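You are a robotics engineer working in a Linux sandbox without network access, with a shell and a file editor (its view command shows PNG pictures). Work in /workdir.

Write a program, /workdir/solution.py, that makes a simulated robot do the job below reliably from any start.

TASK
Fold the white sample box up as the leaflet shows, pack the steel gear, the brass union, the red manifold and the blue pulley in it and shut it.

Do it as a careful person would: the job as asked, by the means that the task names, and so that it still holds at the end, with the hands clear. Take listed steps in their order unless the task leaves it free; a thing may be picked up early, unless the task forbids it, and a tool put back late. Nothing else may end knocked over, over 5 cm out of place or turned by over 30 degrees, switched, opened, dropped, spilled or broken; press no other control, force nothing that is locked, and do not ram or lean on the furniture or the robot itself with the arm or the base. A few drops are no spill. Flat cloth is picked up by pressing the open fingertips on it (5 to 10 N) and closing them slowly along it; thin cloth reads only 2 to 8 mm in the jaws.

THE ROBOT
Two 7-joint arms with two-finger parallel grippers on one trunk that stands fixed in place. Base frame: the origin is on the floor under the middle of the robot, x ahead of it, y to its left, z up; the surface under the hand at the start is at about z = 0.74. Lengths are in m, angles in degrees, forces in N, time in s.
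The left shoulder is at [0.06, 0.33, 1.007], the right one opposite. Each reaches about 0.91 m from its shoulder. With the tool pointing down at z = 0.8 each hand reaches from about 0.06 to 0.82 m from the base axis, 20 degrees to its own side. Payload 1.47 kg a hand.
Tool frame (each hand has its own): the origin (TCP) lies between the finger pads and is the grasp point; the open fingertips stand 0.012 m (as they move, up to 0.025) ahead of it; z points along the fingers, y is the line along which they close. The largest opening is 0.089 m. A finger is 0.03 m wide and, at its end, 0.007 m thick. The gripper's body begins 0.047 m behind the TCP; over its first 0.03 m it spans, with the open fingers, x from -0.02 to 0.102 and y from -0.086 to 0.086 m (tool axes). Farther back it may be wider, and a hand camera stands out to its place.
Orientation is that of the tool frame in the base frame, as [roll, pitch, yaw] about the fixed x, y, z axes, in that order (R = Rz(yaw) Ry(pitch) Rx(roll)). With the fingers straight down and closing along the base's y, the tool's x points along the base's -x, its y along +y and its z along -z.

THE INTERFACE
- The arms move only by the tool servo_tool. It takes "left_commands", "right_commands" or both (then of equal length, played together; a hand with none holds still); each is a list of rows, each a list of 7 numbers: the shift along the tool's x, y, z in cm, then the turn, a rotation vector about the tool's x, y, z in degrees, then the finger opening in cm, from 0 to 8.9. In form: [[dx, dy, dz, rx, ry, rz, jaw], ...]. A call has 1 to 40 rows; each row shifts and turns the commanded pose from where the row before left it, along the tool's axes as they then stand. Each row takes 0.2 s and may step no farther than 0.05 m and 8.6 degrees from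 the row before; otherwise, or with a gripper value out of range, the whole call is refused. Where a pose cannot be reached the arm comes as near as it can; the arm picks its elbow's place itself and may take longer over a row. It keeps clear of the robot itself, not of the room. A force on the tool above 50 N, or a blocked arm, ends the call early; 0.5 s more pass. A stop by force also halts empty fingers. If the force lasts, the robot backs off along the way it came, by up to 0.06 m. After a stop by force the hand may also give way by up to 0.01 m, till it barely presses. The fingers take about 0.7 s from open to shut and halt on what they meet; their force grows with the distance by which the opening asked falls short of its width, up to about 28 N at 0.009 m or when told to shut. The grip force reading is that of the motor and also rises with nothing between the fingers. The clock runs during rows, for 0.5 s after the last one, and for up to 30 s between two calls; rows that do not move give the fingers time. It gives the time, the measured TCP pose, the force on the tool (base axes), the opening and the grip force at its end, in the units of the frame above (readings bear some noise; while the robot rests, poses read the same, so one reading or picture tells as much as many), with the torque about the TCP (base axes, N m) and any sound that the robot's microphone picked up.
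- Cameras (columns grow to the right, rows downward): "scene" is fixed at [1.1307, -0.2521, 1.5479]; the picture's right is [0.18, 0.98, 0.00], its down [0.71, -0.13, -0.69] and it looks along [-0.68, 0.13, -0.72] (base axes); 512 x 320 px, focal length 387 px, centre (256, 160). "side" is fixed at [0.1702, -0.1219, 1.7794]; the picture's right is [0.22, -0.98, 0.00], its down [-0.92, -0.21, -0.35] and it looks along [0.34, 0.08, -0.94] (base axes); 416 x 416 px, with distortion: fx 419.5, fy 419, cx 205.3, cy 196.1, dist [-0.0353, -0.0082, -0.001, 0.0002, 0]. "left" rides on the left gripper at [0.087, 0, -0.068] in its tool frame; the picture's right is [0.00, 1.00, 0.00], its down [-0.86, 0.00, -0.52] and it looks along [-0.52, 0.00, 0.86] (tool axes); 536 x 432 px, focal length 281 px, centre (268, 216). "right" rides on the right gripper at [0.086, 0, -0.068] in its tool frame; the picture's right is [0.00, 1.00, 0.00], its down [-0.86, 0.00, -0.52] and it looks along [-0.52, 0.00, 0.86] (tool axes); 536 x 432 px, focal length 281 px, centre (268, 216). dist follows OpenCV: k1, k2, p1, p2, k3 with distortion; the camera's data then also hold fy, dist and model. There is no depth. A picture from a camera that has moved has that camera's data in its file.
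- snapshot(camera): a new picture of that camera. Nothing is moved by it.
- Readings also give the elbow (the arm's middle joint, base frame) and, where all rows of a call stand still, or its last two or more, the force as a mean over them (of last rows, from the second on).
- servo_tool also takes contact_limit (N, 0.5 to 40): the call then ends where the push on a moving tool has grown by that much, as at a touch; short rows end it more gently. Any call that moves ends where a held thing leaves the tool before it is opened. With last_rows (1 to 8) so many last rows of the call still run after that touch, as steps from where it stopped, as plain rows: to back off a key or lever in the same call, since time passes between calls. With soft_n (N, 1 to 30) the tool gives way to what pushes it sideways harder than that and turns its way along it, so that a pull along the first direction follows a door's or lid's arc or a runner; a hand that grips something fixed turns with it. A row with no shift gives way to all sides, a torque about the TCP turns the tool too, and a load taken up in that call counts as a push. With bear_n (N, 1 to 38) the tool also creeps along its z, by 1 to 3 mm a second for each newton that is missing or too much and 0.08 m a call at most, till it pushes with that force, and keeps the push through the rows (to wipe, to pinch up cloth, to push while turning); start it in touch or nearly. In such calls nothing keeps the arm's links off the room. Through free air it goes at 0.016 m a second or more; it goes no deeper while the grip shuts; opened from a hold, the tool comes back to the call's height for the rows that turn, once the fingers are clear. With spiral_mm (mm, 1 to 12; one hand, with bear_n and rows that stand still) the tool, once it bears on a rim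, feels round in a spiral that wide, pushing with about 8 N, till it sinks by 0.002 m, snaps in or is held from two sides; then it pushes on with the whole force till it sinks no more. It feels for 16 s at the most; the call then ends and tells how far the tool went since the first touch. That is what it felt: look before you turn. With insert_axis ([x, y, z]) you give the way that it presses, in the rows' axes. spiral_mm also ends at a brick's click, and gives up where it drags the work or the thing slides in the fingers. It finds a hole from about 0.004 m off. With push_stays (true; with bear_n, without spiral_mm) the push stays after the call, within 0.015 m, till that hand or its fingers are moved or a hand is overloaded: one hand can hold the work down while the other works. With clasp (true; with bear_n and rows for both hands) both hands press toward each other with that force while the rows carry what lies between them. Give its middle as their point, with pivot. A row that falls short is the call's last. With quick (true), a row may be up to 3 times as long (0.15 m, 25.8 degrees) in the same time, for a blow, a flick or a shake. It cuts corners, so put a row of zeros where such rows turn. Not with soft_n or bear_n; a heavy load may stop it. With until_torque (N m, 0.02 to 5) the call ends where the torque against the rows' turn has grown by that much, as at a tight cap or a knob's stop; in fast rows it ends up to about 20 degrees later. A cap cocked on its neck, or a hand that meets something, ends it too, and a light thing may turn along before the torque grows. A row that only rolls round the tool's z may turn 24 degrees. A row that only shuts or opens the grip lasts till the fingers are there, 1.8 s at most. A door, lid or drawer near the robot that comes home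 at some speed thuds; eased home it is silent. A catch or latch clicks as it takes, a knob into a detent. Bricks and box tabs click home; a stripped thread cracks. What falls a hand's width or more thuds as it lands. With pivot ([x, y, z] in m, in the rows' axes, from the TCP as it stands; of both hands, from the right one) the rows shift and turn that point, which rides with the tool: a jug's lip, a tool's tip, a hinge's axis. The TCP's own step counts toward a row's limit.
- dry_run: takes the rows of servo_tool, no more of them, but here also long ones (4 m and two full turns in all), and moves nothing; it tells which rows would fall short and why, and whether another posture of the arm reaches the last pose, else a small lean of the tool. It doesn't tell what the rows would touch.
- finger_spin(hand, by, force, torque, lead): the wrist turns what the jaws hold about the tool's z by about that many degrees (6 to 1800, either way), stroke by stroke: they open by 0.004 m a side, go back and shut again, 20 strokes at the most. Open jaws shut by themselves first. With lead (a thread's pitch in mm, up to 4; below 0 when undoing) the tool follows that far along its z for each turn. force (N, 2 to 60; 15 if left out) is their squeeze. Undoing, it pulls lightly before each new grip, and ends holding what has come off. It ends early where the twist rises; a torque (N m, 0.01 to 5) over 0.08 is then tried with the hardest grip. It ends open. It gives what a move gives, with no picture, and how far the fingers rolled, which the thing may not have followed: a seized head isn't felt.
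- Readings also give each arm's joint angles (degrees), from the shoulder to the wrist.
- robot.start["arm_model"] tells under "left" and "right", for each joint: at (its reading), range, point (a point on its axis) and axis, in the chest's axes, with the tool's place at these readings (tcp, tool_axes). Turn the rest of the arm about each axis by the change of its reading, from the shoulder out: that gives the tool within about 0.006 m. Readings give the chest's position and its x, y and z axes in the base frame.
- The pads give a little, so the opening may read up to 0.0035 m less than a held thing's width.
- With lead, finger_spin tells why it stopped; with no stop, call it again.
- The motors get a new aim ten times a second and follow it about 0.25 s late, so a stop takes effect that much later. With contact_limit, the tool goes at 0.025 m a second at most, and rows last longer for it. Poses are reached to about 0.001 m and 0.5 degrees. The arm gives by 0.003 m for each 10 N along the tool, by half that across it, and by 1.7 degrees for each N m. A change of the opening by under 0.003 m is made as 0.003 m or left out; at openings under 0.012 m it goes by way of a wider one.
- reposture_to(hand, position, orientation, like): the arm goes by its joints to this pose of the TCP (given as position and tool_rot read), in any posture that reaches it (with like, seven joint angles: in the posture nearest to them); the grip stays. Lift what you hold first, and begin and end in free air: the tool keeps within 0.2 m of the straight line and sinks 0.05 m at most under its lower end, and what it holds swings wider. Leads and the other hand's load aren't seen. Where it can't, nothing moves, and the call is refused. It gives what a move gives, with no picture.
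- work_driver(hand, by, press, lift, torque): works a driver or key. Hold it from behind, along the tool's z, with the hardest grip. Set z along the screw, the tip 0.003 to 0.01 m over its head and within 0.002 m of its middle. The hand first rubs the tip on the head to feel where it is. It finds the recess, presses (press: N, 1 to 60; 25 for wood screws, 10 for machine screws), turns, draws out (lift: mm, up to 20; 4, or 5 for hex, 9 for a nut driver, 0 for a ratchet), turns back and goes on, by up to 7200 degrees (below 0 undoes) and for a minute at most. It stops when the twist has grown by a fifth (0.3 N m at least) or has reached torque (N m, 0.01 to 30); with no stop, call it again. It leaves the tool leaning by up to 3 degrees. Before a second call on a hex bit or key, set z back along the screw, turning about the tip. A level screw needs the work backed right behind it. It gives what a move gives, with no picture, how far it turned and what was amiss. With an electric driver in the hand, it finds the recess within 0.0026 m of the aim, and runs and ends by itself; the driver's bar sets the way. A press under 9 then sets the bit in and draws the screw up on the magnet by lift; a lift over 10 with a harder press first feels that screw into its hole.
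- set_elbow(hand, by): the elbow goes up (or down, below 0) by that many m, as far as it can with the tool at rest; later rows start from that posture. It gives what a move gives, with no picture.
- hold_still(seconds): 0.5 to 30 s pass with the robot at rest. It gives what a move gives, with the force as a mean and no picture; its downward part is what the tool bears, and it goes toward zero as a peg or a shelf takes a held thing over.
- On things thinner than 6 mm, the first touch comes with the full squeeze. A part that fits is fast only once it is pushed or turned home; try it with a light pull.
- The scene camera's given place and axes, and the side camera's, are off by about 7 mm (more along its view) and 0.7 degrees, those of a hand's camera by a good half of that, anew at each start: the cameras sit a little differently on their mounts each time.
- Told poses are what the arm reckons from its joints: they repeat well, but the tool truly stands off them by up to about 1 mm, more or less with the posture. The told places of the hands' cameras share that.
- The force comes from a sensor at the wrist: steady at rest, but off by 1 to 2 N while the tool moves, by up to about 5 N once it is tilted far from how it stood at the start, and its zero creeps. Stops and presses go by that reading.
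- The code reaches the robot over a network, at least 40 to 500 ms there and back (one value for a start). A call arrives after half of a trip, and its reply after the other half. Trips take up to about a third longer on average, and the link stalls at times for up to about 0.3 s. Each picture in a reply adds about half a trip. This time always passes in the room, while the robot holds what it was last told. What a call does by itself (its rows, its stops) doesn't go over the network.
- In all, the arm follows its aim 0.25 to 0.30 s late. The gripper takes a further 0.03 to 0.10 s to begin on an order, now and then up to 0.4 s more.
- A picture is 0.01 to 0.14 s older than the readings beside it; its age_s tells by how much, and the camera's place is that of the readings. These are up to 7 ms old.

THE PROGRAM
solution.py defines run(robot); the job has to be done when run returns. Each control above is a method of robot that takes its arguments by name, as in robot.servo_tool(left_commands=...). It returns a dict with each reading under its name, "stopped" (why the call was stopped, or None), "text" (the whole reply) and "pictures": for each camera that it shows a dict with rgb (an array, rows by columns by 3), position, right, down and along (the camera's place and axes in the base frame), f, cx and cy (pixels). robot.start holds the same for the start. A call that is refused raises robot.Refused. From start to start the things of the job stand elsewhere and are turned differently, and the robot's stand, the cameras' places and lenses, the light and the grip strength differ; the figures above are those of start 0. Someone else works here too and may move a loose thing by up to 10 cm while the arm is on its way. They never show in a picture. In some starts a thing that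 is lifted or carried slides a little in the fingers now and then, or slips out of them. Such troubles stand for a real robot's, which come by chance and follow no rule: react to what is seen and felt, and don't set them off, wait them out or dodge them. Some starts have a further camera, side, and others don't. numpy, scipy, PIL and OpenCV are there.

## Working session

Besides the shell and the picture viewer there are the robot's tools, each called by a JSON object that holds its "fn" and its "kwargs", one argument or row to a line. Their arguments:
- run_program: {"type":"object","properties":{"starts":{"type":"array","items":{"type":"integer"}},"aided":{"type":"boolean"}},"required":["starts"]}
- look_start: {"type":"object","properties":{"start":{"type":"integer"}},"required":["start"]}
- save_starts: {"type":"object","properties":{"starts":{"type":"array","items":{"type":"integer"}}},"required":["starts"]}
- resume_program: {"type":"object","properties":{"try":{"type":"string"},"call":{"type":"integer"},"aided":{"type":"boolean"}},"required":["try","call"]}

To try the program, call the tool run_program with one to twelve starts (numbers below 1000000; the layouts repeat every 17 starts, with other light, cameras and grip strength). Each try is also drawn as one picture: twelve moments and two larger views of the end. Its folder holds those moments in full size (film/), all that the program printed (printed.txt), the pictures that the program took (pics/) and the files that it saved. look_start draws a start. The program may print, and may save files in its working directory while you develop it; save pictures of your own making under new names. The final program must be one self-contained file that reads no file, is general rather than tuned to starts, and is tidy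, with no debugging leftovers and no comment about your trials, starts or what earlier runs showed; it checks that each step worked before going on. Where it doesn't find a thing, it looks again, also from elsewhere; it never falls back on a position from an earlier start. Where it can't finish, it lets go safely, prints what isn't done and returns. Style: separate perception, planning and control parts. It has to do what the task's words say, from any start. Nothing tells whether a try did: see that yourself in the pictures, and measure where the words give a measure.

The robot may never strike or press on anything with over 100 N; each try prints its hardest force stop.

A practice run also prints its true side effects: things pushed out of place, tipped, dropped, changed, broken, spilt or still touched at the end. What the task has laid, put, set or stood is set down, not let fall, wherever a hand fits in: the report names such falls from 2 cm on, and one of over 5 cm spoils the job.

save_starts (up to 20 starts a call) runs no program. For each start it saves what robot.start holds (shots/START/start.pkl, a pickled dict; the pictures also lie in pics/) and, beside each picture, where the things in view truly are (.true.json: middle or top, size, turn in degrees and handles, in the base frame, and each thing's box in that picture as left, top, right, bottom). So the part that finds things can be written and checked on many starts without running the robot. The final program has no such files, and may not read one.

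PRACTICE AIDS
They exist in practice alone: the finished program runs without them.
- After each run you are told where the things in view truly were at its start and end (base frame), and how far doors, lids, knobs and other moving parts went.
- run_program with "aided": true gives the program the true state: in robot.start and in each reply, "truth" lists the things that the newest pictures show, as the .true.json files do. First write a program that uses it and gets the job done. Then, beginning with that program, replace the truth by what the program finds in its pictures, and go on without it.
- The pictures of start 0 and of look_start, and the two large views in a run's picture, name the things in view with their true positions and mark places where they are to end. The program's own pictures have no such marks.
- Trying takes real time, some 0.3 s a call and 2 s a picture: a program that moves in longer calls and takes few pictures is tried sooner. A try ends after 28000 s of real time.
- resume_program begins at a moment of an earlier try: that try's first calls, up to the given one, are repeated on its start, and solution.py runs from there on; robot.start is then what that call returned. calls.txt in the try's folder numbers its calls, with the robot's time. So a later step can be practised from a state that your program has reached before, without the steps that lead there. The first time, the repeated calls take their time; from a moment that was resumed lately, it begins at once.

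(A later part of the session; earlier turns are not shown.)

```bash
cd /workdir && cat src/4_job.py
```

```text
# =============================================================================
# The job
# =============================================================================

def angles_between(name, low, high):
    return [{name: angle} for angle in np.arange(low, high + 1, 3.0)]


class Eyes:
    """Takes the hand cameras to where they see, and keeps what they have seen."""

    def __init__(self, robot, arms):
        self.robot, self.arms = robot, arms
        self.lenses = {hand: Lens() for hand in HANDS}
        self.box, self.table, self.parts = None, None, {}

    def view(self, hand):
        picture = self.robot.snapshot(camera=hand)['pictures'][hand]
        view = View(picture, self.lenses[hand], self.arms.pose(hand).jaw)
        if self.table:
            view.discount_beyond(self.table)
        return view

    def views_from(self, frame, **cameras):
        """Pictures with the cameras at these (x, y, height, heading) of the frame, the fingers down."""
        goals = {}
        for hand, (*point, heading) in cameras.items():
            R = frame.R @ tool(heading)
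            goal = Pose(frame.point(point) - R @ CAMERA_ON_TOOL, R, 0.0)
            aim = self.arms.aim[hand]
            over = Pose(vec(*goal.p[:2], max(goal.p[2], aim.p[2])), tool(heading_and_lean(aim.R)[0]), 0.0)
            goals[hand] = [self.arms.chains[hand].within_reach(pose) for pose in (over, goal)]
        try:
            self.arms.travel(goals, rest=3, leeway=0.1)
        except Trouble as trouble:
            print(f'on the way to look: {trouble}')
        self.arms.take_measured(*cameras)
        return [self.view(hand) for hand in cameras]

    def survey(self):
        """Finds the blank, the table and the parts, and how the cameras sit on the hands."""
        ground = Frame(0.52, 0, 0)
        views = self.views_from(ground, left=(0, 0.44, 0.39, 90), right=(0, -0.1, 0.39, 90))
        views += self.views_from(ground, right=(0, 0.08, 0.39, 90))
        views += self.views_from(ground, right=(0, -0.24, 0.39, -90))
        views += self.views_from(ground, left=(0, 0.14, 0.39, -90))
        box = search_box(views, Box(ground.moved(dy=0.05)), 0.22, 66, 0.01)
        box = fit_box(views, box, {}, list(self.lenses.values()))
        if agreement(views, box) < 0.7:
            raise Trouble('the flat box is not to be seen')
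        self.box, self.table = box, Table(views, box)
        self.arms.bounds = {hand: abs(end) + 0.005 for hand, end in self.table.ends.items()}
        self.note_parts(views)

    def note_parts(self, views):
        """Updates the parts that the views show, and returns their names."""
        seen = set()
        for name in KINDS:
            found = [part for view in views if (part := find_part(view, name, self.box, self.table))]
            if not found:
                continue
            seen.add(name)
            new, old = max(found, key=lambda part: part.fit), self.parts.get(name)
            is_half_hidden = (old and new.fit < old.fit - 0.15
                              and np.linalg.norm(new.frame.origin - old.frame.origin) < 0.015)
            if not is_half_hidden:
                self.parts[name] = new
        return seen

    def look_at_box(self, expected=None, unsure=(), across=0.0):
        """Measures the box anew. It should have the `expected` angles; `across` shifts the cameras sideways.

        Folds are only trusted from the planned viewpoints, so a box that has moved is looked at again.
        """
        box, found = self.box.folded(expected or {}), None
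        for height, aside in ((0.31, across), (0.33, across), (0.39, 0.03 - across)):
            views = self.views_from(box.frame, left=(aside, 0.41, height, 90), right=(aside, -0.23, height, -90))
            found = track_box(views, box, unsure) or found
            if found and (not unsure or found.frame.is_near(box.frame, 0.015, 4)):
                break
            box = box.placed((found or box).frame)
        if not found:
            raise Trouble('the box is not to be made out')
        self.box = found

    def box_is_still_there(self):
        return agreement([self.view(hand) for hand in HANDS], self.box) > 0.62

    def part_is_still_there(self, name):
        return still_shows(self.view('right'), self.parts[name], self.box)

    def look_for_part(self, name):
        """Looks over the table from several places, and into the box, till the part is seen."""
        ground, end = Frame(0, 0, 0), self.table.ends['right']
        x, y, _ = self.box.frame.origin
        for camera in ((x, -0.12, 0.39, 90), (x, y - 0.13, 0.31, -90), (x + 0.14, -0.06, 0.39, 90),
                       (x - 0.08, end + 0.2, 0.39, -90), (x + 0.2, end + 0.25, 0.39, 0), (x - 0.1, -0.16, 0.33, 90)):
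            if name in self.note_parts(self.views_from(ground, right=camera)):
                return
        raise Trouble(f'the {name} is not to be seen')

    def look_into_box(self):
        """Sees which parts lie in the box, and looks round for the others."""
        seen = self.note_parts(self.views_from(self.box.frame, right=(0, -0.13, 0.31, -90)))
        for name in KINDS:
            if name not in seen:
                with suppress(Trouble):
                    self.look_for_part(name)


class Job:
    """The steps in their order. Each is checked, and tried again where it has not worked."""

    TRIES = 5

    def __init__(self, robot):
        self.robot = robot
        self.arms = Arms(robot)
        self.eyes = Eyes(robot, self.arms)
        self.spot, self.blocked = None, []

    def angle(self, name):
        return self.eyes.box.angles[name]

    def withdraw(self):
        self.arms.withdraw(TABLE_HEIGHT + 0.13)

    def repeat(self, goal, is_done, act, check):
        """Acts and checks till the goal is reached."""
        for attempt in range(self.TRIES):
            if is_done():
                return
            try:
                act(attempt)
            except Trouble as trouble:
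                print(f'{goal}: {trouble}')
                self.withdraw()
            check()
        if not is_done():
            raise Trouble(f'{goal} did not work')

    def folder_over(self, places, at_spot=True):
        """Brings the hands over their places, which `places` tells for a folder, and sees the box still there."""
        for has_looked_again in (False, True):
            if at_spot:
                self.slide_to_spot(0.035, 10)
            folder = Folder(self.arms, self.eyes.box, self.eyes.table)
            folder.hover(places(folder))
            if has_looked_again or self.eyes.box_is_still_there():
                return folder
            folder.part_hands()
            self.eyes.look_at_box()

    def slide_to_spot(self, distance, angle):
        def places(folder):
            return folder.drag_places(self.spot)

        self.repeat('sliding the box', lambda: self.eyes.box.frame.is_near(self.spot, distance, angle),
                    lambda attempt: self.folder_over(places, at_spot=False).drag(self.spot), self.eyes.look_at_box)

    # ----- Carrying parts -----

    def obstacles(self, name):
        others = [part for part in self.eyes.parts.values() if part.name != name]
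        return others, obstacles(self.eyes.table, self.eyes.box, others)

    def lane(self, pose):
        """A pose on the way to or from a part at which the hand is clear of the leaflet and the wall."""
        x = min(pose.p[0], self.eyes.box.frame.origin[0], 0.5)
        return pose._replace(p=vec(x, max(pose.p[1], self.eyes.table.ends['right'] + 0.15), pose.p[2]))

    def plan_grasp(self, name):
        return choose_grasp(self.eyes.parts[name], self.obstacles(name)[1], self.eyes.table, self.arms.chains['right'],
                            self.blocked)

    def go_over(self, name):
        """Brings the right hand over the part, looking again on arrival. Returns the grasp for it."""
        arms, eyes = self.arms, self.eyes
        for _ in range(3):
            if name not in eyes.parts:
                eyes.look_for_part(name)
            grasp = self.plan_grasp(name)
            over = raised(grasp.pose, HAND_HEIGHT)._replace(jaw=grasp.opening)
            way = [self.lane(arms.aim['right']), self.lane(over), over]
            arms.travel({'right': way}, {'right': [grasp.pose]}, rest=3)
            arms.take_measured('right')
            if name not in eyes.note_parts([eyes.view('right')]):
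                del eyes.parts[name]
                continue
            grasp = self.plan_grasp(name)
            if np.linalg.norm(grasp.pose.p[:2] - over.p[:2]) < 0.02:
                return grasp
        raise Trouble(f'the {name} is not found under the hand')

    def reach_down(self, grasp, height):
        """Feels its way down with open fingers, to that height over the grasp."""
        if self.arms.move({'right': [raised(grasp.pose, height)._replace(jaw=grasp.opening)]}, rest=1, contact_limit=5):
            self.blocked.append(grasp.pose)
            raise Trouble('the fingers met something beside it')

    def pick_up(self, name, grasp, goal):
        """Takes the part and lifts it, in a posture from which it can be carried to the goal."""
        arms, ready = self.arms, grasp.pose._replace(jaw=grasp.opening)
        arms.travel({'right': [raised(ready, HAND_HEIGHT)]},
                    {'right': [ready, self.lane(ready), self.lane(goal), goal]}, rest=1)
        self.reach_down(grasp, 0.028)
        if not self.eyes.part_is_still_there(name):
            raise Trouble('it is no longer under the hand')
        self.reach_down(grasp, 0.0)
        arms.grip('right', 0.0)
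        if arms.pose('right').jaw < 0.01:
            raise Trouble('the fingers missed it')
        arms.carrying = True
        arms.shift('right', Z * carry_height(grasp.pose, self.eyes.box), step=0.02)

    def lower_at(self, pose):
        """Carries the part over the pose and lowers it till it stands. Tells whether it got all the way down."""
        arms = self.arms
        way = carry_way(arms.aim['right'], pose._replace(jaw=0.0), self.eyes.box)
        arms.travel({'right': [self.lane(arms.aim['right']), self.lane(way[0])] + way}, rest=1)
        arms.touch('right', way[-1].p[2] - pose.p[2] + 0.005)
        if arms.pose('right').jaw < 0.01:
            raise Trouble('the part slipped out of the fingers')
        return arms.pose('right').p[2] < pose.p[2] + 0.013

    def release(self):
        self.arms.carrying = False
        self.arms.grip('right', max(self.arms.aim['right'].jaw, self.arms.pose('right').jaw + 0.01))

    def set_down(self, goal, taken_from):
        """Stands the part on its goal, or back where it came from if something is in the way there."""
        is_down = self.lower_at(goal)
        if not is_down:
            self.arms.shift('right', Z * (goal.p[2] + carry_height(goal, self.eyes.box) - self.arms.aim['right'].p[2]))
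            self.lower_at(taken_from)
        self.release()
        self.arms.shift('right', Z * HAND_HEIGHT)
        if not is_down:
            raise Trouble('something is in the way where it should go')

    def carry(self, name, to_box):
        """Takes the part into the box, or else to a free place. Tells whether it went into the box."""
        eyes = self.eyes
        try:
            grasp = self.go_over(name)
            part, is_packed = eyes.parts[name], to_box and grasp.is_plain
            others, points = self.obstacles(name)
            if is_packed:
                place, goal = choose_packing(part, grasp, others, eyes.box.frame)
            else:
                place, goal = choose_parking(part, grasp, others, points, eyes.table, self.arms.chains['right'],
                                             self.spot)
            self.pick_up(name, grasp, goal)
            self.set_down(goal, grasp.pose)
            eyes.parts[name] = part._replace(frame=place)
            return is_packed
        except Trouble as trouble:
            print(f'{name}: {trouble}')
            self.release()
            self.withdraw()
            eyes.parts.pop(name, None)
            eyes.look_at_box()
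            eyes.look_for_part(name)
        return False

    def park_left(self):
        pose = self.eyes.box.frame.pose((0, 0.36, 0.24), Stance(tool(90)))
        self.arms.travel({'left': [self.arms.chains['left'].within_reach(pose)]}, leeway=0.1)

    # ----- The steps -----

    def is_out_of_the_way(self, name):
        part = self.eyes.parts.get(name)
        return part and not in_the_way(part, self.spot) and not swept(part, self.eyes.box, self.spot)

    def make_room(self):
        """Chooses where to fold, takes parts out of the way and slides the blank there."""
        eyes = self.eyes
        eyes.survey()
        self.park_left()
        for name in KINDS:
            if name not in eyes.parts:
                eyes.look_for_part(name)
        self.spot = choose_spot(eyes.table, eyes.parts.values(), self.arms.chains, TABLE_HEIGHT)
        for name in KINDS:
            self.repeat(f'taking the {name} out of the way', lambda: self.is_out_of_the_way(name),
                        lambda attempt: self.carry(name, to_box=False), lambda: None)
        eyes.look_at_box()
        self.slide_to_spot(0.008, 3)

    def crease(self, name, least, top, seconds):
        """Folds a panel over to `top`, from where it springs back to `least` or a little more."""
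        ears = [ear for ear in PANELS if PANELS[ear].parent == name and 'ear' in ear]

        def act(attempt):
            self.folder_over(lambda folder: folder.crease_places(name)).crease(name, top, seconds, attempt)

        def check():
            unsure = [angles_between(name, 0, 130)] + [angles_between(ear, -60, 30) for ear in ears]
            expected = {name: least + 6, **dict.fromkeys(ears, -35)}
            self.eyes.look_at_box(expected, unsure, across=-0.06 * PANELS[name].outward[0])

        self.repeat(f'folding the {name}', lambda: self.angle(name) >= least, act, check)

    def fold_sides(self):
        for which in SIDES.values():
            self.crease(f'{which} side', 86, 156, 10)

    def fold_ears(self):
        for sy, top in ((-1, 166), (1, 160)):
            ears = {sx: f'{which} {ENDS[sy]} ear' for sx, which in SIDES.items()}

            def left_out():
                return [sx for sx, ear in ears.items() if self.angle(ear) < 50]

            def act(attempt):
                sides = left_out()
                self.folder_over(lambda folder: folder.ear_places(sides[0], sy)).sweep_ears(sides, sy, top, attempt)

            def check():
                self.eyes.look_at_box(dict.fromkeys(ears.values(), 85),
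                                      [angles_between(ear, -60, 90) for ear in ears.values()])

            self.repeat(f'turning the {ENDS[sy]} ears in', lambda: not left_out(), act, check)

    def lock_front(self):
        sprung = [{'front wall': wall, 'wall top': 0.7 * roll, 'inner wall': 0.3 * roll}
                  for wall in range(0, 56, 5) for roll in range(0, 121, 10)]

        def act(attempt):
            self.folder_over(Folder.front_places).lock_front(attempt)

        def check():
            has_clicked = self.arms.clicks >= 2
            self.eyes.look_at_box(LOCKED, [] if has_clicked else [[LOCKED] + sprung])

        self.repeat('locking the front wall', lambda: self.eyes.box.is_locked(), act, check)

    def crease_lid(self):
        """The wings must stand a little past square, to slip in. The flap is left springy, as it holds the lid."""
        for which in SIDES.values():
            self.crease(f'{which} wing', 91, 159, 10)
        self.crease('flap', 44, 108, 0)

    def lift_lid(self):
        def act(attempt):
            self.folder_over(Folder.lift_places, at_spot=self.angle('back wall') < 3).lift_lid(62 + 3 * attempt)

        def check():
            unsure = [angles_between('back wall', 0, 54), angles_between('lid', -9, 30)]
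            self.eyes.look_at_box({'back wall': 30}, unsure)

        self.repeat('creasing the back wall', lambda: self.angle('back wall') > 18, act, check)

    def is_in_box(self, name):
        return name in self.eyes.parts and self.eyes.box.holds(self.eyes.parts[name].frame.origin)

    def may_stay(self, name):
        """Whether a part that has slipped lies in the box, out of the lid's way, where fingers hardly get at it."""
        return (self.is_in_box(name) and is_clear_of_walls(self.eyes.parts[name], self.eyes.box)
                and self.plan_grasp(name).room < 0.002)

    def pack_part(self, name):
        for _ in range(2 * self.TRIES):
            if self.carry(name, to_box=True) or self.may_stay(name):
                return
        raise Trouble(f'the {name} does not get into the box')

    def pack(self):
        def left_out():
            return [name for name in KINDS if not self.is_in_box(name)]

        def act(attempt):
            for name in left_out():
                self.pack_part(name)

        def check():
            self.eyes.look_at_box()
            self.eyes.look_into_box()

        self.repeat('packing the parts', lambda: not left_out(), act, check)

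    def shut(self):
        """Once the lid has been bent over it no longer takes the back wall along, so that is not tried twice."""
        shut = {'back wall': 89, 'lid': 92, 'flap': 88}
        ajar = [{'back wall': wall, 'lid': lid, 'flap': 60} for wall in range(10, 91, 5) for lid in range(0, 86, 5)]

        def act(attempt):
            folder = self.folder_over(Folder.shut_places, at_spot=False)
            folder.swing_lid_up()
            folder.shut_lid()

        self.repeat('bringing the lid down', lambda: self.angle('lid') > 30, act,
                    lambda: self.eyes.look_at_box(shut, [[shut] + ajar]))
        if self.angle('back wall') + self.angle('lid') < 174:
            raise Trouble('the lid has sprung open')

    def run(self):
        steps = [('laying the blank ready', self.make_room), ('folding the sides up', self.fold_sides),
                 ('turning the ears in', self.fold_ears), ('locking the front wall', self.lock_front),
                 ('creasing the wings and the flap', self.crease_lid), ('lifting the lid', self.lift_lid),
                 ('packing the parts', self.pack), ('shutting the lid', self.shut)]
        for index, (_, step) in enumerate(steps):
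            try:
                step()
            except (Trouble, self.robot.Refused) as trouble:
                print(f'Stopped: {trouble}. Not done: {", ".join(what for what, _ in steps[index:])}.')
                self.withdraw()
                return
        print('The box is folded, packed and shut.')


def run(robot):
    Job(robot).run()
```

{"fn": "run_program", "kwargs": {
  "starts": [17,19,25,30,39,33],
  "aided": true
}}

```text
start 17: the program ran to its end; ended at 1912 s after 854 calls; force stops 0; side effects: sample union was dropped, not set down; brass union was let fall 7 cm into its place; red manifold was let fall 3 cm into its place; picture: runs/050_start17/film.png
truly, at the start (base frame, m): white sample box middle [0.447, 0.0, 0.741], turned -10.0 degrees; steel gear middle [0.616, -0.354, 0.748], turned -10.0 degrees; white sample box inside top [0.447, 0.002, 0.743], turned -10.0 degrees; brass union middle [0.467, -0.336, 0.751], turned -12.0 degrees; red manifold middle [0.684, -0.426, 0.749], turned 4.0 degrees; blue pulley middle [0.608, -0.245, 0.749], turned -15.0 degrees; white sample box left side middle [0.331, 0.02, 0.741], turned to 0.0 degrees (shut 90.0, open 0.0); white sample box left back ear middle [0.352, 0.14, 0.741], turned to 0.0 degrees (shut 90.0, open 0.0); white sample box back wall middle [0.467, 0.121, 0.741], turned to -0.0 degrees (shut 90.0, open 0.0); white sample box inner wall middle [0.416, -0.177, 0.741], turned to -0.0 degrees (shut 90.0, open 0.0); white sample box left front ear middle [0.311, -0.1, 0.741], turned to -0.0 degrees (shut 90.0, open 0.0); white sample box front wall middle [0.426, -0.12, 0.741], turned to -0.0 degrees (shut 90.0, open 0.0); white sample box right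 side middle [0.562, -0.02, 0.741], turned to 0.0 degrees (shut 90.0, open 0.0); white sample box wall top middle [0.421, -0.149, 0.741], turned to -0.0 degrees (shut 90.0, open 0.0); white sample box right back ear middle [0.583, 0.1, 0.741], turned to 0.0 degrees (shut 90.0, open 0.0); white sample box left lid wing middle [0.382, 0.258, 0.741], turned to 0.0 degrees (shut 90.0, open 0.0)
truly, at the end (base frame, m): white sample box middle [0.47, 0.031, 0.741], turned -2.0 degrees; steel gear middle [0.506, 0.064, 0.751], turned -105.0 degrees; white sample box inside top [0.47, 0.033, 0.743], turned -2.0 degrees; brass union middle [0.478, -0.039, 0.754], turned 8.0 degrees; red manifold middle [0.424, -0.036, 0.76], turned -3.0 degrees; blue pulley middle [0.447, 0.064, 0.765], turned -116.0 degrees; white sample box wall top middle [0.466, -0.062, 0.793], turned to 81.5 degrees (shut 90.0, open 0.0); white sample box front wall middle [0.466, -0.066, 0.767], turned to 89.5 degrees (shut 90.0, open 0.0); white sample box inner wall middle [0.466, -0.059, 0.768], turned to 97.6 degrees (shut 90.0, open 0.0); white sample box lid flap middle [0.467, -0.055, 0.765], turned to 88.2 degrees (shut 90.0, open 0.0); white sample box right front ear middle [0.529, -0.065, 0.767], turned to 89.6 degrees (shut 90.0, open 0.0); white sample box left front ear middle [0.404, -0.06, 0.767], turned to 89.6 degrees (shut 90.0, open 0.0); white sample box lid middle [0.47, 0.036, 0.789], turned to 92.1 degrees (shut 90.0, open 0.0); white sample box right lid wing middle [0.554, 0.03, 0.769], turned to 97.5 degrees (shut 90.0, open 0.0); white sample box left lid wing middle [0.385, 0.036, 0.769], turned to 97.2 degrees (shut 90.0, open 0.0); white sample box right side middle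 [0.561, 0.028, 0.767], turned to 89.4 degrees (shut 90.0, open 0.0)
truly, parts that move: white sample box left side turns from 90 (shut) to 0 (open) degrees: 0 at the start, 0 to 158.2 on the way, 89.4 at the end; white sample box left back ear turns from 90 (shut) to 0 (open) degrees: 0 at the start, -69.9 to 159.3 on the way, 89.6 at the end; white sample box back wall turns from 90 (shut) to 0 (open) degrees: -0 at the start, -0 to 90.5 on the way, 90 at the end; white sample box inner wall turns from 90 (shut) to 0 (open) degrees: -0 at the start, -0 to 109.6 on the way, 97.6 at the end; white sample box left front ear turns from 90 (shut) to 0 (open) degrees: -0 at the start, -69.9 to 163.4 on the way, 89.6 at the end; white sample box front wall turns from 90 (shut) to 0 (open) degrees: -0 at the start, -0 to 90.5 on the way, 89.5 at the end; white sample box right side turns from 90 (shut) to 0 (open) degrees: 0 at the start, 0 to 158.8 on the way, 89.4 at the end; white sample box wall top turns from 90 (shut) to 0 (open) degrees: -0 at the start, -0 to 97.7 on the way, 81.5 at the end
folding the far side: the pad slid off the edge of the far side
INJECT steel gear -0.066
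steel gear: injected slip
INJECT brass union -0.075
brass union: injected slip
brass union: the fingers met something beside it
brass union: the brass union is not found under the hand
brass union: the brass union is not found under the hand
brass union: the brass union is not found under the hand
brass union: the brass union is not found under the hand
brass union: the brass union is not found under the hand
brass union: the brass union is not found under the hand
brass union: the brass union is not found under the hand
brass union: the brass union is not found under the hand
packing the parts: the brass union does not get into the box
INJECT red manifold -0.072
red manifold: injected slip
red manifold: the fingers met something beside it
red manifold: the fingers met something beside it
red manifold: the fingers met something beside it
red manifold: the fingers met something beside it
red manifold: the fingers met something beside it
red manifold: the fingers met something beside it
red manifold: the fingers met something beside it
red manifold: the fingers met something beside it
red manifold: the fingers met something beside it
packing the parts: the red manifold does not get into the box
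INJECT blue pulley -0.066
blue pulley: injected slip
The box is folded, packed and shut.
t 1911 calls 854 real 2122 NS~89 NBE~90 BW~90 IW=98 NFE=90 FW=90 fS=89 WT=82 fBE~90 NW=97 F=88 L=92 fFE=90 fW=98

start 19: the program ran to its end; ended at 1656 s after 709 calls; force stops 0; side effects: steel gear was let fall 4 cm into its place; picture: runs/050_start19/film.png
truly, at the start (base frame, m): white sample box middle [0.628, -0.023, 0.741], turned 11.0 degrees; steel gear middle [0.832, -0.216, 0.748], turned 59.0 degrees; white sample box inside top [0.628, -0.021, 0.743], turned 11.0 degrees; brass union middle [0.507, -0.219, 0.751], turned -157.0 degrees; red manifold middle [0.563, -0.315, 0.749], turned -76.0 degrees; blue pulley middle [0.715, -0.303, 0.749], turned -44.0 degrees; white sample box left back ear middle [0.491, 0.075, 0.741], turned to 0.0 degrees (shut 90.0, open 0.0); white sample box left side middle [0.513, -0.045, 0.741], turned to 0.0 degrees (shut 90.0, open 0.0); white sample box left front ear middle [0.536, -0.165, 0.741], turned to -0.0 degrees (shut 90.0, open 0.0); white sample box left lid wing middle [0.478, 0.196, 0.741], turned to 0.0 degrees (shut 90.0, open 0.0); white sample box back wall middle [0.606, 0.097, 0.741], turned to -0.0 degrees (shut 90.0, open 0.0); white sample box inner wall middle [0.661, -0.2, 0.741], turned to 0.0 degrees (shut 90.0, open 0.0); white sample box wall top middle [0.656, -0.172, 0.741], turned to -0.0 degrees (shut 90.0, open 0.0); white sample box front wall middle [0.651, -0.143, 0.741], turned to -0.0 degrees (shut 90.0, open 0.0); white sample box lid middle [0.584, 0.212, 0.741], turned to 0.0 degrees (shut 90.0, open 0.0)
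truly, at the end (base frame, m): white sample box middle [0.509, -0.008, 0.741], turned 1.0 degrees; steel gear middle [0.509, -0.08, 0.767], turned 0.0 degrees; white sample box inside top [0.509, -0.007, 0.743], turned 1.0 degrees; brass union middle [0.476, -0.376, 0.751], turned -158.0 degrees; red manifold middle [0.563, -0.315, 0.749], turned -76.0 degrees; blue pulley middle [0.715, -0.303, 0.749], turned -44.0 degrees; white sample box lid flap middle [0.506, 0.314, 0.84], turned to 54.6 degrees (shut 90.0, open 0.0); white sample box lid middle [0.507, 0.222, 0.79], turned to -1.4 degrees (shut 90.0, open 0.0); white sample box left lid wing middle [0.422, 0.218, 0.81], turned to 95.9 degrees (shut 90.0, open 0.0); white sample box right lid wing middle [0.591, 0.22, 0.81], turned to 97.1 degrees (shut 90.0, open 0.0); white sample box wall top middle [0.51, -0.102, 0.793], turned to 81.6 degrees (shut 90.0, open 0.0); white sample box back wall middle [0.508, 0.112, 0.751], turned to 20.8 degrees (shut 90.0, open 0.0); white sample box front wall middle [0.51, -0.105, 0.767], turned to 89.5 degrees (shut 90.0, open 0.0); white sample box inner wall middle [0.51, -0.098, 0.768], turned to 97.5 degrees (shut 90.0, open 0.0); white sample box right back ear middle [0.572, 0.09, 0.768], turned to 81.8 degrees (shut 90.0, open 0.0); white sample box left back ear middle [0.445, 0.087, 0.767], turned to 84.7 degrees (shut 90.0, open 0.0)
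truly, parts that move: white sample box left back ear turns from 90 (shut) to 0 (open) degrees: 0 at the start, -68.1 to 161.4 on the way, 84.7 at the end; white sample box left side turns from 90 (shut) to 0 (open) degrees: 0 at the start, 0 to 157.6 on the way, 89.8 at the end; white sample box left front ear turns from 90 (shut) to 0 (open) degrees: -0 at the start, -68.1 to 170.9 on the way, 89.6 at the end; white sample box left lid wing turns from 90 (shut) to 0 (open) degrees: 0 at the start, 0 to 160.5 on the way, 95.9 at the end; white sample box back wall turns from 90 (shut) to 0 (open) degrees: -0 at the start, -0 to 64.3 on the way, 20.8 at the end; white sample box inner wall turns from 90 (shut) to 0 (open) degrees: 0 at the start, 0 to 109.1 on the way, 97.5 at the end; white sample box wall top turns from 90 (shut) to 0 (open) degrees: -0 at the start, -0 to 97.9 on the way, 81.6 at the end; white sample box front wall turns from 90 (shut) to 0 (open) degrees: -0 at the start, -0 to 90.5 on the way, 89.5 at the end
folding the far side: the pad slid off the edge of the far side
folding the far wing: the pad slid off the edge of the far wing
INJECT steel gear -0.078
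steel gear: injected slip
packing the parts: the steel gear is not to be seen
steel gear: the steel gear is not to be seen
packing the parts: the steel gear is not to be seen
steel gear: the steel gear is not to be seen
packing the parts: the steel gear is not to be seen
steel gear: the steel gear is not to be seen
packing the parts: the steel gear is not to be seen
steel gear: the steel gear is not to be seen
packing the parts: the steel gear is not to be seen
Stopped: packing the parts did not work. Not done: packing the parts, shutting the lid.
t 1656 calls 709 real 1829 NBE=85 NS~90 NFE~90 NW=96 BW=21 IW=98 WT=82 FW=90 L=-1 F=55 fW=97 fFE~90 fS~89 fBE=82

start 25: the program ran to its end; ended at 1111 s after 553 calls; force stops 0; side effects: none; picture: runs/050_start25/film.png
truly, at the start (base frame, m): white sample box middle [0.469, 0.109, 0.741], turned -6.0 degrees; steel gear middle [0.403, -0.376, 0.748], turned -107.0 degrees; white sample box inside top [0.469, 0.11, 0.743], turned -6.0 degrees; brass union middle [0.388, -0.163, 0.751], turned -96.0 degrees; red manifold middle [0.565, -0.138, 0.749], turned 96.0 degrees; blue pulley middle [0.338, -0.272, 0.749], turned -23.0 degrees; white sample box right side middle [0.586, 0.097, 0.741], turned to 0.0 degrees (shut 90.0, open 0.0); white sample box front wall middle [0.457, -0.013, 0.741], turned to -0.0 degrees (shut 90.0, open 0.0); white sample box wall top middle [0.454, -0.042, 0.741], turned to -0.0 degrees (shut 90.0, open 0.0); white sample box right front ear middle [0.573, -0.025, 0.741], turned to -0.0 degrees (shut 90.0, open 0.0); white sample box left side middle [0.352, 0.12, 0.741], turned to 0.0 degrees (shut 90.0, open 0.0); white sample box back wall middle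 [0.481, 0.23, 0.741], turned to -0.0 degrees (shut 90.0, open 0.0); white sample box inner wall middle [0.451, -0.07, 0.741], turned to 0.0 degrees (shut 90.0, open 0.0); white sample box right back ear middle [0.598, 0.218, 0.741], turned to 0.0 degrees (shut 90.0, open 0.0); white sample box left front ear middle [0.34, -0.001, 0.741], turned to -0.0 degrees (shut 90.0, open 0.0); leaflet middle [0.759, 0.2, 0.873], turned -105.0 degrees
truly, at the end (base frame, m): white sample box middle [0.423, 0.081, 0.741], turned -6.0 degrees; steel gear middle [0.461, 0.109, 0.751], turned 51.0 degrees; white sample box inside top [0.423, 0.083, 0.743], turned -6.0 degrees; brass union middle [0.382, 0.048, 0.754], turned 174.0 degrees; red manifold middle [0.454, 0.042, 0.752], turned -6.0 degrees; blue pulley middle [0.399, 0.116, 0.765], turned -6.0 degrees; white sample box wall top middle [0.414, -0.012, 0.793], turned to 82.1 degrees (shut 90.0, open 0.0); white sample box front wall middle [0.414, -0.015, 0.767], turned to 89.5 degrees (shut 90.0, open 0.0); white sample box inner wall middle [0.414, -0.008, 0.768], turned to 97.0 degrees (shut 90.0, open 0.0); white sample box lid flap middle [0.415, -0.004, 0.765], turned to 88.2 degrees (shut 90.0, open 0.0); white sample box right front ear middle [0.476, -0.018, 0.767], turned to 89.6 degrees (shut 90.0, open 0.0); white sample box left front ear middle [0.352, -0.006, 0.767], turned to 89.6 degrees (shut 90.0, open 0.0); white sample box lid middle [0.423, 0.086, 0.789], turned to 92.1 degrees (shut 90.0, open 0.0); white sample box left lid wing middle [0.339, 0.092, 0.769], turned to 96.5 degrees (shut 90.0, open 0.0); white sample box right lid wing middle [0.508, 0.075, 0.769], turned to 94.7 degrees (shut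 90.0, open 0.0); white sample box right side middle [0.514, 0.073, 0.767], turned to 89.4 degrees (shut 90.0, open 0.0)
truly, parts that move: white sample box right side turns from 90 (shut) to 0 (open) degrees: 0 at the start, 0 to 158.9 on the way, 89.4 at the end; white sample box front wall turns from 90 (shut) to 0 (open) degrees: -0 at the start, -0 to 90.5 on the way, 89.5 at the end; white sample box wall top turns from 90 (shut) to 0 (open) degrees: -0 at the start, -0 to 97.6 on the way, 82.1 at the end; white sample box right front ear turns from 90 (shut) to 0 (open) degrees: -0 at the start, -72.2 to 162.4 on the way, 89.6 at the end; white sample box left side turns from 90 (shut) to 0 (open) degrees: 0 at the start, 0 to 158.1 on the way, 89.4 at the end; white sample box back wall turns from 90 (shut) to 0 (open) degrees: -0 at the start, -0 to 90.5 on the way, 90 at the end; white sample box inner wall turns from 90 (shut) to 0 (open) degrees: 0 at the start, 0 to 108.2 on the way, 97 at the end; white sample box right back ear turns from 90 (shut) to 0 (open) degrees: 0 at the start, -72.2 to 159.6 on the way, 89.6 at the end
red manifold: it is no longer under the hand
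INJECT steel gear -0.1
steel gear: injected slip
INJECT brass union -0.1
brass union: injected slip
INJECT red manifold -0.1
red manifold: injected slip
INJECT blue pulley -0.1
blue pulley: injected slip
The box is folded, packed and shut.
t 1110 calls 553 real 1381 fS=89 FW=90 WT=82 fFE=90 NS~89 BW~90 IW=97 fBE~90 NFE=90 L=92 fW=95 F=88 NW=96 NBE~90

start 30: the program ran to its end; ended at 2423 s after 918 calls; force stops 0; side effects: sample gear was dropped, not set down; steel gear was let fall 5 cm into its place; picture: runs/050_start30/film.png
truly, at the start (base frame, m): white sample box middle [0.518, 0.129, 0.741], turned 15.0 degrees; steel gear middle [0.532, -0.147, 0.748], turned 149.0 degrees; white sample box inside top [0.518, 0.131, 0.743], turned 15.0 degrees; brass union middle [0.486, -0.221, 0.751], turned -26.0 degrees; red manifold middle [0.803, -0.149, 0.749], turned 103.0 degrees; blue pulley middle [0.527, -0.361, 0.749], turned -170.0 degrees; white sample box left side middle [0.405, 0.099, 0.741], turned to 0.0 degrees (shut 90.0, open 0.0); white sample box left back ear middle [0.374, 0.216, 0.741], turned to 0.0 degrees (shut 90.0, open 0.0); white sample box back wall middle [0.487, 0.247, 0.741], turned to 0.0 degrees (shut 90.0, open 0.0); white sample box left front ear middle [0.437, -0.02, 0.741], turned to -0.0 degrees (shut 90.0, open 0.0); white sample box front wall middle [0.55, 0.011, 0.741], turned to -0.0 degrees (shut 90.0, open 0.0); white sample box right side middle [0.632, 0.159, 0.741], turned to 0.0 degrees (shut 90.0, open 0.0); white sample box left lid wing middle [0.352, 0.336, 0.741], turned to 0.0 degrees (shut 90.0, open 0.0); white sample box right back ear middle [0.6, 0.277, 0.741],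 turned to 0.0 degrees (shut 90.0, open 0.0); white sample box lid middle [0.456, 0.36, 0.741], turned to 0.0 degrees (shut 90.0, open 0.0); white sample box wall top middle [0.558, -0.017, 0.741], turned to 0.0 degrees (shut 90.0, open 0.0)
truly, at the end (base frame, m): white sample box middle [0.469, 0.087, 0.741], turned -2.0 degrees; steel gear middle [0.469, -0.037, 0.748], turned 136.0 degrees; white sample box inside top [0.469, 0.089, 0.743], turned -2.0 degrees; brass union middle [0.486, -0.221, 0.751], turned -26.0 degrees; red manifold middle [0.803, -0.149, 0.749], turned 103.0 degrees; blue pulley middle [0.527, -0.361, 0.749], turned -170.0 degrees; white sample box lid flap middle [0.48, 0.413, 0.83], turned to 58.3 degrees (shut 90.0, open 0.0); white sample box lid middle [0.477, 0.32, 0.783], turned to -1.4 degrees (shut 90.0, open 0.0); white sample box right lid wing middle [0.561, 0.315, 0.803], turned to 97.0 degrees (shut 90.0, open 0.0); white sample box left lid wing middle [0.392, 0.321, 0.804], turned to 95.4 degrees (shut 90.0, open 0.0); white sample box back wall middle [0.473, 0.208, 0.749], turned to 18.0 degrees (shut 90.0, open 0.0); white sample box right back ear middle [0.536, 0.182, 0.768], turned to 82.1 degrees (shut 90.0, open 0.0); white sample box left back ear middle [0.409, 0.185, 0.767], turned to 84.4 degrees (shut 90.0, open 0.0); white sample box wall top middle [0.466, -0.006, 0.793], turned to 81.6 degrees (shut 90.0, open 0.0); white sample box right front ear middle [0.528, -0.008, 0.768], turned to 89.6 degrees (shut 90.0, open 0.0); white sample box front wall middle [0.466, -0.01, 0.767], turned to 89.5 degrees (shut 90.0, open 0.0)
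truly, parts that move: white sample box left side turns from 90 (shut) to 0 (open) degrees: 0 at the start, 0 to 157.7 on the way, 89.8 at the end; white sample box left back ear turns from 90 (shut) to 0 (open) degrees: 0 at the start, -68.4 to 161.6 on the way, 84.4 at the end; white sample box back wall turns from 90 (shut) to 0 (open) degrees: 0 at the start, 0 to 60.8 on the way, 18 at the end; white sample box left front ear turns from 90 (shut) to 0 (open) degrees: -0 at the start, -68.5 to 164 on the way, 89.6 at the end; white sample box front wall turns from 90 (shut) to 0 (open) degrees: -0 at the start, -0 to 90.5 on the way, 89.5 at the end; white sample box right side turns from 90 (shut) to 0 (open) degrees: 0 at the start, 0 to 158.2 on the way, 88.8 at the end; white sample box left lid wing turns from 90 (shut) to 0 (open) degrees: 0 at the start, 0 to 159.6 on the way, 95.4 at the end; white sample box right back ear turns from 90 (shut) to 0 (open) degrees: 0 at the start, -70 to 157.9 on the way, 82.1 at the end
INJECT steel gear -0.092
steel gear: injected slip
steel gear: the steel gear is not found under the hand
steel gear: the steel gear is not to be seen
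packing the parts: the steel gear is not to be seen
steel gear: the steel gear is not to be seen
packing the parts: the steel gear is not to be seen
steel gear: the steel gear is not to be seen
steel gear: the steel gear is not found under the hand
packing the parts: the steel gear is not to be seen
steel gear: the steel gear is not found under the hand
steel gear: the steel gear is not to be seen
packing the parts: the steel gear is not to be seen
steel gear: the steel gear is not to be seen
steel gear: the steel gear is not to be seen
steel gear: the steel gear is not to be seen
steel gear: the steel gear is not found under the hand
packing the parts: the steel gear is not to be seen
Stopped: packing the parts did not work. Not done: packing the parts, shutting the lid.
t 2423 calls 918 real 2474 NS~90 NBE=84 BW=18 NFE~90 FW=90 fS~89 NW=95 fBE=82 L=-1 WT=82 fW=97 IW~98 F=58 fFE=90

start 39: the program ran to its end; ended at 1679 s after 691 calls; force stops 0; side effects: sample gear was dropped, not set down; steel gear was let fall 5 cm into its place; picture: runs/050_start39/film.png
truly, at the start (base frame, m): white sample box middle [0.559, 0.054, 0.741], turned -26.0 degrees; steel gear middle [0.712, -0.144, 0.748], turned 33.0 degrees; white sample box inside top [0.559, 0.055, 0.743], turned -26.0 degrees; brass union middle [0.513, -0.238, 0.751], turned 50.0 degrees; red manifold middle [0.594, -0.3, 0.749], turned 147.0 degrees; blue pulley middle [0.404, -0.247, 0.749], turned 106.0 degrees; white sample box left side middle [0.453, 0.105, 0.741], turned to 0.0 degrees (shut 90.0, open 0.0); white sample box left back ear middle [0.507, 0.215, 0.741], turned to 0.0 degrees (shut 90.0, open 0.0); white sample box left front ear middle [0.4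, -0.005, 0.741], turned to 0.0 degrees (shut 90.0, open 0.0); white sample box back wall middle [0.612, 0.164, 0.741], turned to 0.0 degrees (shut 90.0, open 0.0); white sample box front wall middle [0.505, -0.056, 0.741], turned to 0.0 degrees (shut 90.0, open 0.0); white sample box wall top middle [0.493, -0.082, 0.741], turned to 0.0 degrees (shut 90.0, open 0.0); white sample box left lid wing middle [0.569, 0.319, 0.741], turned to 0.0 degrees (shut 90.0, open 0.0); white sample box inner wall middle [0.48, -0.108, 0.741], turned to 0.0 degrees (shut 90.0, open 0.0); white sample box right side middle [0.664, 0.003, 0.741], turned to 0.0 degrees (shut 90.0, open 0.0); white sample box lid middle [0.664, 0.269, 0.741], turned to -0.0 degrees (shut 90.0, open 0.0)
truly, at the end (base frame, m): white sample box middle [0.475, 0.051, 0.741], turned 0.0 degrees; steel gear middle [0.474, -0.072, 0.764], turned 0.0 degrees; white sample box inside top [0.475, 0.052, 0.743], turned 0.0 degrees; brass union middle [0.513, -0.238, 0.751], turned 50.0 degrees; red manifold middle [0.594, -0.3, 0.749], turned 147.0 degrees; blue pulley middle [0.404, -0.247, 0.749], turned 106.0 degrees; white sample box lid flap middle [0.474, 0.377, 0.831], turned to 57.5 degrees (shut 90.0, open 0.0); white sample box lid middle [0.474, 0.284, 0.784], turned to -1.3 degrees (shut 90.0, open 0.0); white sample box right lid wing middle [0.559, 0.281, 0.804], turned to 97.0 degrees (shut 90.0, open 0.0); white sample box left lid wing middle [0.389, 0.281, 0.804], turned to 95.0 degrees (shut 90.0, open 0.0); white sample box back wall middle [0.474, 0.172, 0.75], turned to 18.2 degrees (shut 90.0, open 0.0); white sample box wall top middle [0.475, -0.043, 0.793], turned to 81.3 degrees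 (shut 90.0, open 0.0); white sample box left back ear middle [0.411, 0.147, 0.767], turned to 83.3 degrees (shut 90.0, open 0.0); white sample box right back ear middle [0.538, 0.147, 0.767], turned to 83.9 degrees (shut 90.0, open 0.0); white sample box front wall middle [0.475, -0.046, 0.767], turned to 89.5 degrees (shut 90.0, open 0.0); white sample box inner wall middle [0.475, -0.039, 0.768], turned to 97.8 degrees (shut 90.0, open 0.0)
truly, parts that move: white sample box left side turns from 90 (shut) to 0 (open) degrees: 0 at the start, 0 to 157.7 on the way, 89.1 at the end; white sample box left back ear turns from 90 (shut) to 0 (open) degrees: 0 at the start, -68.3 to 159.1 on the way, 83.3 at the end; white sample box left front ear turns from 90 (shut) to 0 (open) degrees: 0 at the start, -68.3 to 168.4 on the way, 89.6 at the end; white sample box back wall turns from 90 (shut) to 0 (open) degrees: 0 at the start, 0 to 60.1 on the way, 18.2 at the end; white sample box front wall turns from 90 (shut) to 0 (open) degrees: 0 at the start, 0 to 90.5 on the way, 89.5 at the end; white sample box wall top turns from 90 (shut) to 0 (open) degrees: 0 at the start, 0 to 97.8 on the way, 81.3 at the end; white sample box left lid wing turns from 90 (shut) to 0 (open) degrees: 0 at the start, 0 to 159 on the way, 95 at the end; white sample box inner wall turns from 90 (shut) to 0 (open) degrees: 0 at the start, 0 to 109.2 on the way, 97.8 at the end
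folding the far wing: the pad slid off the edge of the far wing
INJECT steel gear -0.115
steel gear: injected slip
packing the parts: the steel gear is not to be seen
steel gear: the steel gear is not to be seen
packing the parts: the steel gear is not to be seen
steel gear: the steel gear is not to be seen
packing the parts: the steel gear is not to be seen
steel gear: the steel gear is not to be seen
packing the parts: the steel gear is not to be seen
steel gear: the steel gear is not to be seen
packing the parts: the steel gear is not to be seen
Stopped: packing the parts did not work. Not done: packing the parts, shutting the lid.
t 1678 calls 691 real 1812 NS~89 NBE=83 NFE~90 BW=18 FW=90 WT=81 NW=95 IW=98 fS~90 L=-1 fFE~90 F=58 fW=97 fBE=84

start 33: the program ran to its end; ended at 1259 s after 557 calls; force stops 0; side effects: sample manifold was dropped, not set down; sample union was dropped, not set down; brass union was let fall 6 cm into its place; red manifold was let fall 6 cm into its place; picture: runs/050_start33/film.png
truly, at the start (base frame, m): white sample box middle [0.48, -0.027, 0.741], turned 23.0 degrees; steel gear middle [0.552, -0.305, 0.748], turned 66.0 degrees; white sample box inside top [0.48, -0.026, 0.743], turned 23.0 degrees; brass union middle [0.623, -0.24, 0.751], turned -169.0 degrees; red manifold middle [0.437, -0.488, 0.749], turned -50.0 degrees; blue pulley middle [0.406, -0.281, 0.749], turned -96.0 degrees; white sample box left back ear middle [0.325, 0.039, 0.741], turned to 0.0 degrees (shut 90.0, open 0.0); white sample box back wall middle [0.433, 0.085, 0.741], turned to 0.0 degrees (shut 90.0, open 0.0); white sample box left side middle [0.373, -0.073, 0.741], turned to 0.0 degrees (shut 90.0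, open 0.0); white sample box left lid wing middle [0.287, 0.154, 0.741], turned to 0.0 degrees (shut 90.0, open 0.0); white sample box lid middle [0.387, 0.193, 0.741], turned to 0.0 degrees (shut 90.0, open 0.0); white sample box right back ear middle [0.54, 0.131, 0.741], turned to 0.0 degrees (shut 90.0, open 0.0); white sample box left front ear middle [0.421, -0.186, 0.741], turned to -0.0 degrees (shut 90.0, open 0.0); white sample box right side middle [0.588, 0.019, 0.741], turned to 0.0 degrees (shut 90.0, open 0.0); white sample box front wall middle [0.528, -0.14, 0.741], turned to -0.0 degrees (shut 90.0, open 0.0); white sample box inner wall middle [0.551, -0.192, 0.741], turned to 0.0 degrees (shut 90.0, open 0.0)
truly, at the end (base frame, m): white sample box middle [0.477, 0.045, 0.741], turned 0.0 degrees; steel gear middle [0.511, 0.079, 0.751], turned -142.0 degrees; brass union middle [0.44, 0.01, 0.754], turned 180.0 degrees; blue pulley middle [0.472, -0.023, 0.783], turned 180.0 degrees; white sample box wall top middle [0.476, -0.049, 0.793], turned to 81.8 degrees (shut 90.0, open 0.0); white sample box lid flap middle [0.476, -0.04, 0.787], turned to 90.3 degrees (shut 90.0, open 0.0); white sample box front wall middle [0.476, -0.052, 0.767], turned to 89.5 degrees (shut 90.0, open 0.0); white sample box inner wall middle [0.476, -0.045, 0.768], turned to 97.3 degrees (shut 90.0, open 0.0); white sample box left front ear middle [0.414, -0.048, 0.767], turned to 89.6 degrees (shut 90.0, open 0.0); white sample box right front ear middle [0.539, -0.049, 0.768], turned to 89.6 degrees (shut 90.0, open 0.0); white sample box lid middle [0.477, 0.052, 0.8], turned to 87.8 degrees (shut 90.0, open 0.0); white sample box left lid wing middle [0.392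, 0.048, 0.781], turned to 96.0 degrees (shut 90.0, open 0.0); white sample box left side middle [0.385, 0.045, 0.767], turned to 89.3 degrees (shut 90.0, open 0.0); white sample box right side middle [0.569, 0.044, 0.767], turned to 89.0 degrees (shut 90.0, open 0.0); white sample box back wall middle [0.477, 0.143, 0.767], turned to 87.2 degrees (shut 90.0, open 0.0); white sample box left back ear middle [0.414, 0.139, 0.767], turned to 89.4 degrees (shut 90.0, open 0.0)
truly, parts that move: white sample box left back ear turns from 90 (shut) to 0 (open) degrees: 0 at the start, -68 to 160.2 on the way, 89.4 at the end; white sample box back wall turns from 90 (shut) to 0 (open) degrees: 0 at the start, 0 to 90.5 on the way, 87.2 at the end; white sample box left side turns from 90 (shut) to 0 (open) degrees: 0 at the start, 0 to 157.6 on the way, 89.3 at the end; white sample box left lid wing turns from 90 (shut) to 0 (open) degrees: 0 at the start, 0 to 160.8 on the way, 96 at the end; white sample box lid turns from 90 (shut) to 0 (open) degrees: 0 at the start, -1.7 to 87.8 on the way, 87.8 at the end; white sample box right back ear turns from 90 (shut) to 0 (open) degrees: 0 at the start, -70.6 to 157.8 on the way, 82.7 at the end; white sample box left front ear turns from 90 (shut) to 0 (open) degrees: -0 at the start, -68.1 to 164.7 on the way, 89.6 at the end; white sample box right side turns from 90 (shut) to 0 (open) degrees: 0 at the start, 0 to 158.4 on the way, 89 at the end
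folding the far side: the pad slid off the edge of the far side
folding the far wing: the pad slid off the edge of the far wing
INJECT steel gear -0.085
steel gear: injected slip
INJECT brass union -0.06
brass union: injected slip
INJECT red manifold -0.06
red manifold: injected slip
INJECT blue pulley -0.088
blue pulley: injected slip
The box is folded, packed and shut.
t 1258 calls 557 real 1526 NBE~84 BW~87 NS=89 NW=96 L=88 fBE~83 NFE=90 fS~89 FW=90 IW=97 fW=97 WT=82 F=90 fFE=90
```

```bash
cd /workdir && ls runs/050_start17 runs/050_start17/film && ls runs/050_start17/pics | wc -l && cat tools/mont.py && cat tools/lg.sh && grep -n "INJECT" runs/050_start*/log.txt
```

```text
runs/050_start17:
calls.txt
dev.pkl
film
film.png
log.txt
pics
printed.txt
solution.py

runs/050_start17/film:
00_0s.png
01_60s.png
02_108s.png
03_176s.png
04_282s.png
05_438s.png
06_618s.png
07_818s.png
08_1021s.png
09_1273s.png
10_1572s.png
11_1912s.png
488
import sys, cv2, numpy as np
def mont(paths, cols, scale=1.0, out='/workdir/tmp/m.png', labels=True):
    ims=[]
    for p in paths:
        im=cv2.imread(p) if isinstance(p,str) else p
        if im is None: continue
        im=cv2.resize(im,None,fx=scale,fy=scale,interpolation=cv2.INTER_CUBIC if scale>1 else cv2.INTER_AREA)
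        if labels and isinstance(p,str):
            cv2.putText(im,'/'.join(p.split('/')[-3:]),(3,12),cv2.FONT_HERSHEY_SIMPLEX,0.4,(0,255,255),1)
        ims.append(im)
    h=max(i.shape[0] for i in ims); w=max(i.shape[1] for i in ims)
    rows=(len(ims)+cols-1)//cols
    M=np.zeros((rows*h,cols*w,3),np.uint8)
    for k,i in enumerate(ims):
        r,c=divmod(k,cols); M[r*h:r*h+i.shape[0],c*w:c*w+i.shape[1]]=i
    cv2.imwrite(out,M)
if __name__=='__main__':
    mont(sys.argv[4:],int(sys.argv[2]),float(sys.argv[3]),sys.argv[1])
#!/bin/bash
# lg.sh run from to [width]: compact log lines
awk -v a=$2 -v b=$3 '{ if ($1+0>0) n=$1+0; if (n>=a && n<=b) print }' /workdir/runs/$1/log.txt | sed -E 's/STOP stopped in row [0-9]+ \((left|right) hand\): the force on the tool changed.*/TOUCH/; s/ [a-zA-Z]+~-?[0-9]+//g; s/ o[0-9-]+ s([2-9][0-9])//g' | grep -v ' snap ' | cut -c1-${4:-200}
runs/050_start17/log.txt:397:## INJECT steel gear -0.066
runs/050_start17/log.txt:440:## INJECT brass union -0.075
runs/050_start17/log.txt:812:## INJECT red manifold -0.072
runs/050_start17/log.txt:1037:## INJECT blue pulley -0.066
runs/050_start19/log.txt:500:## INJECT steel gear -0.078
runs/050_start25/log.txt:428:## INJECT steel gear -0.1
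runs/050_start25/log.txt:468:## INJECT brass union -0.1
runs/050_start25/log.txt:524:## INJECT red manifold -0.1
runs/050_start25/log.txt:581:## INJECT blue pulley -0.1
runs/050_start30/log.txt:414:## INJECT steel gear -0.092
runs/050_start33/log.txt:452:## INJECT steel gear -0.085
runs/050_start33/log.txt:493:## INJECT brass union -0.06
runs/050_start33/log.txt:548:## INJECT red manifold -0.06
runs/050_start33/log.txt:576:## INJECT blue pulley -0.088
runs/050_start39/log.txt:423:## INJECT steel gear -0.115
```

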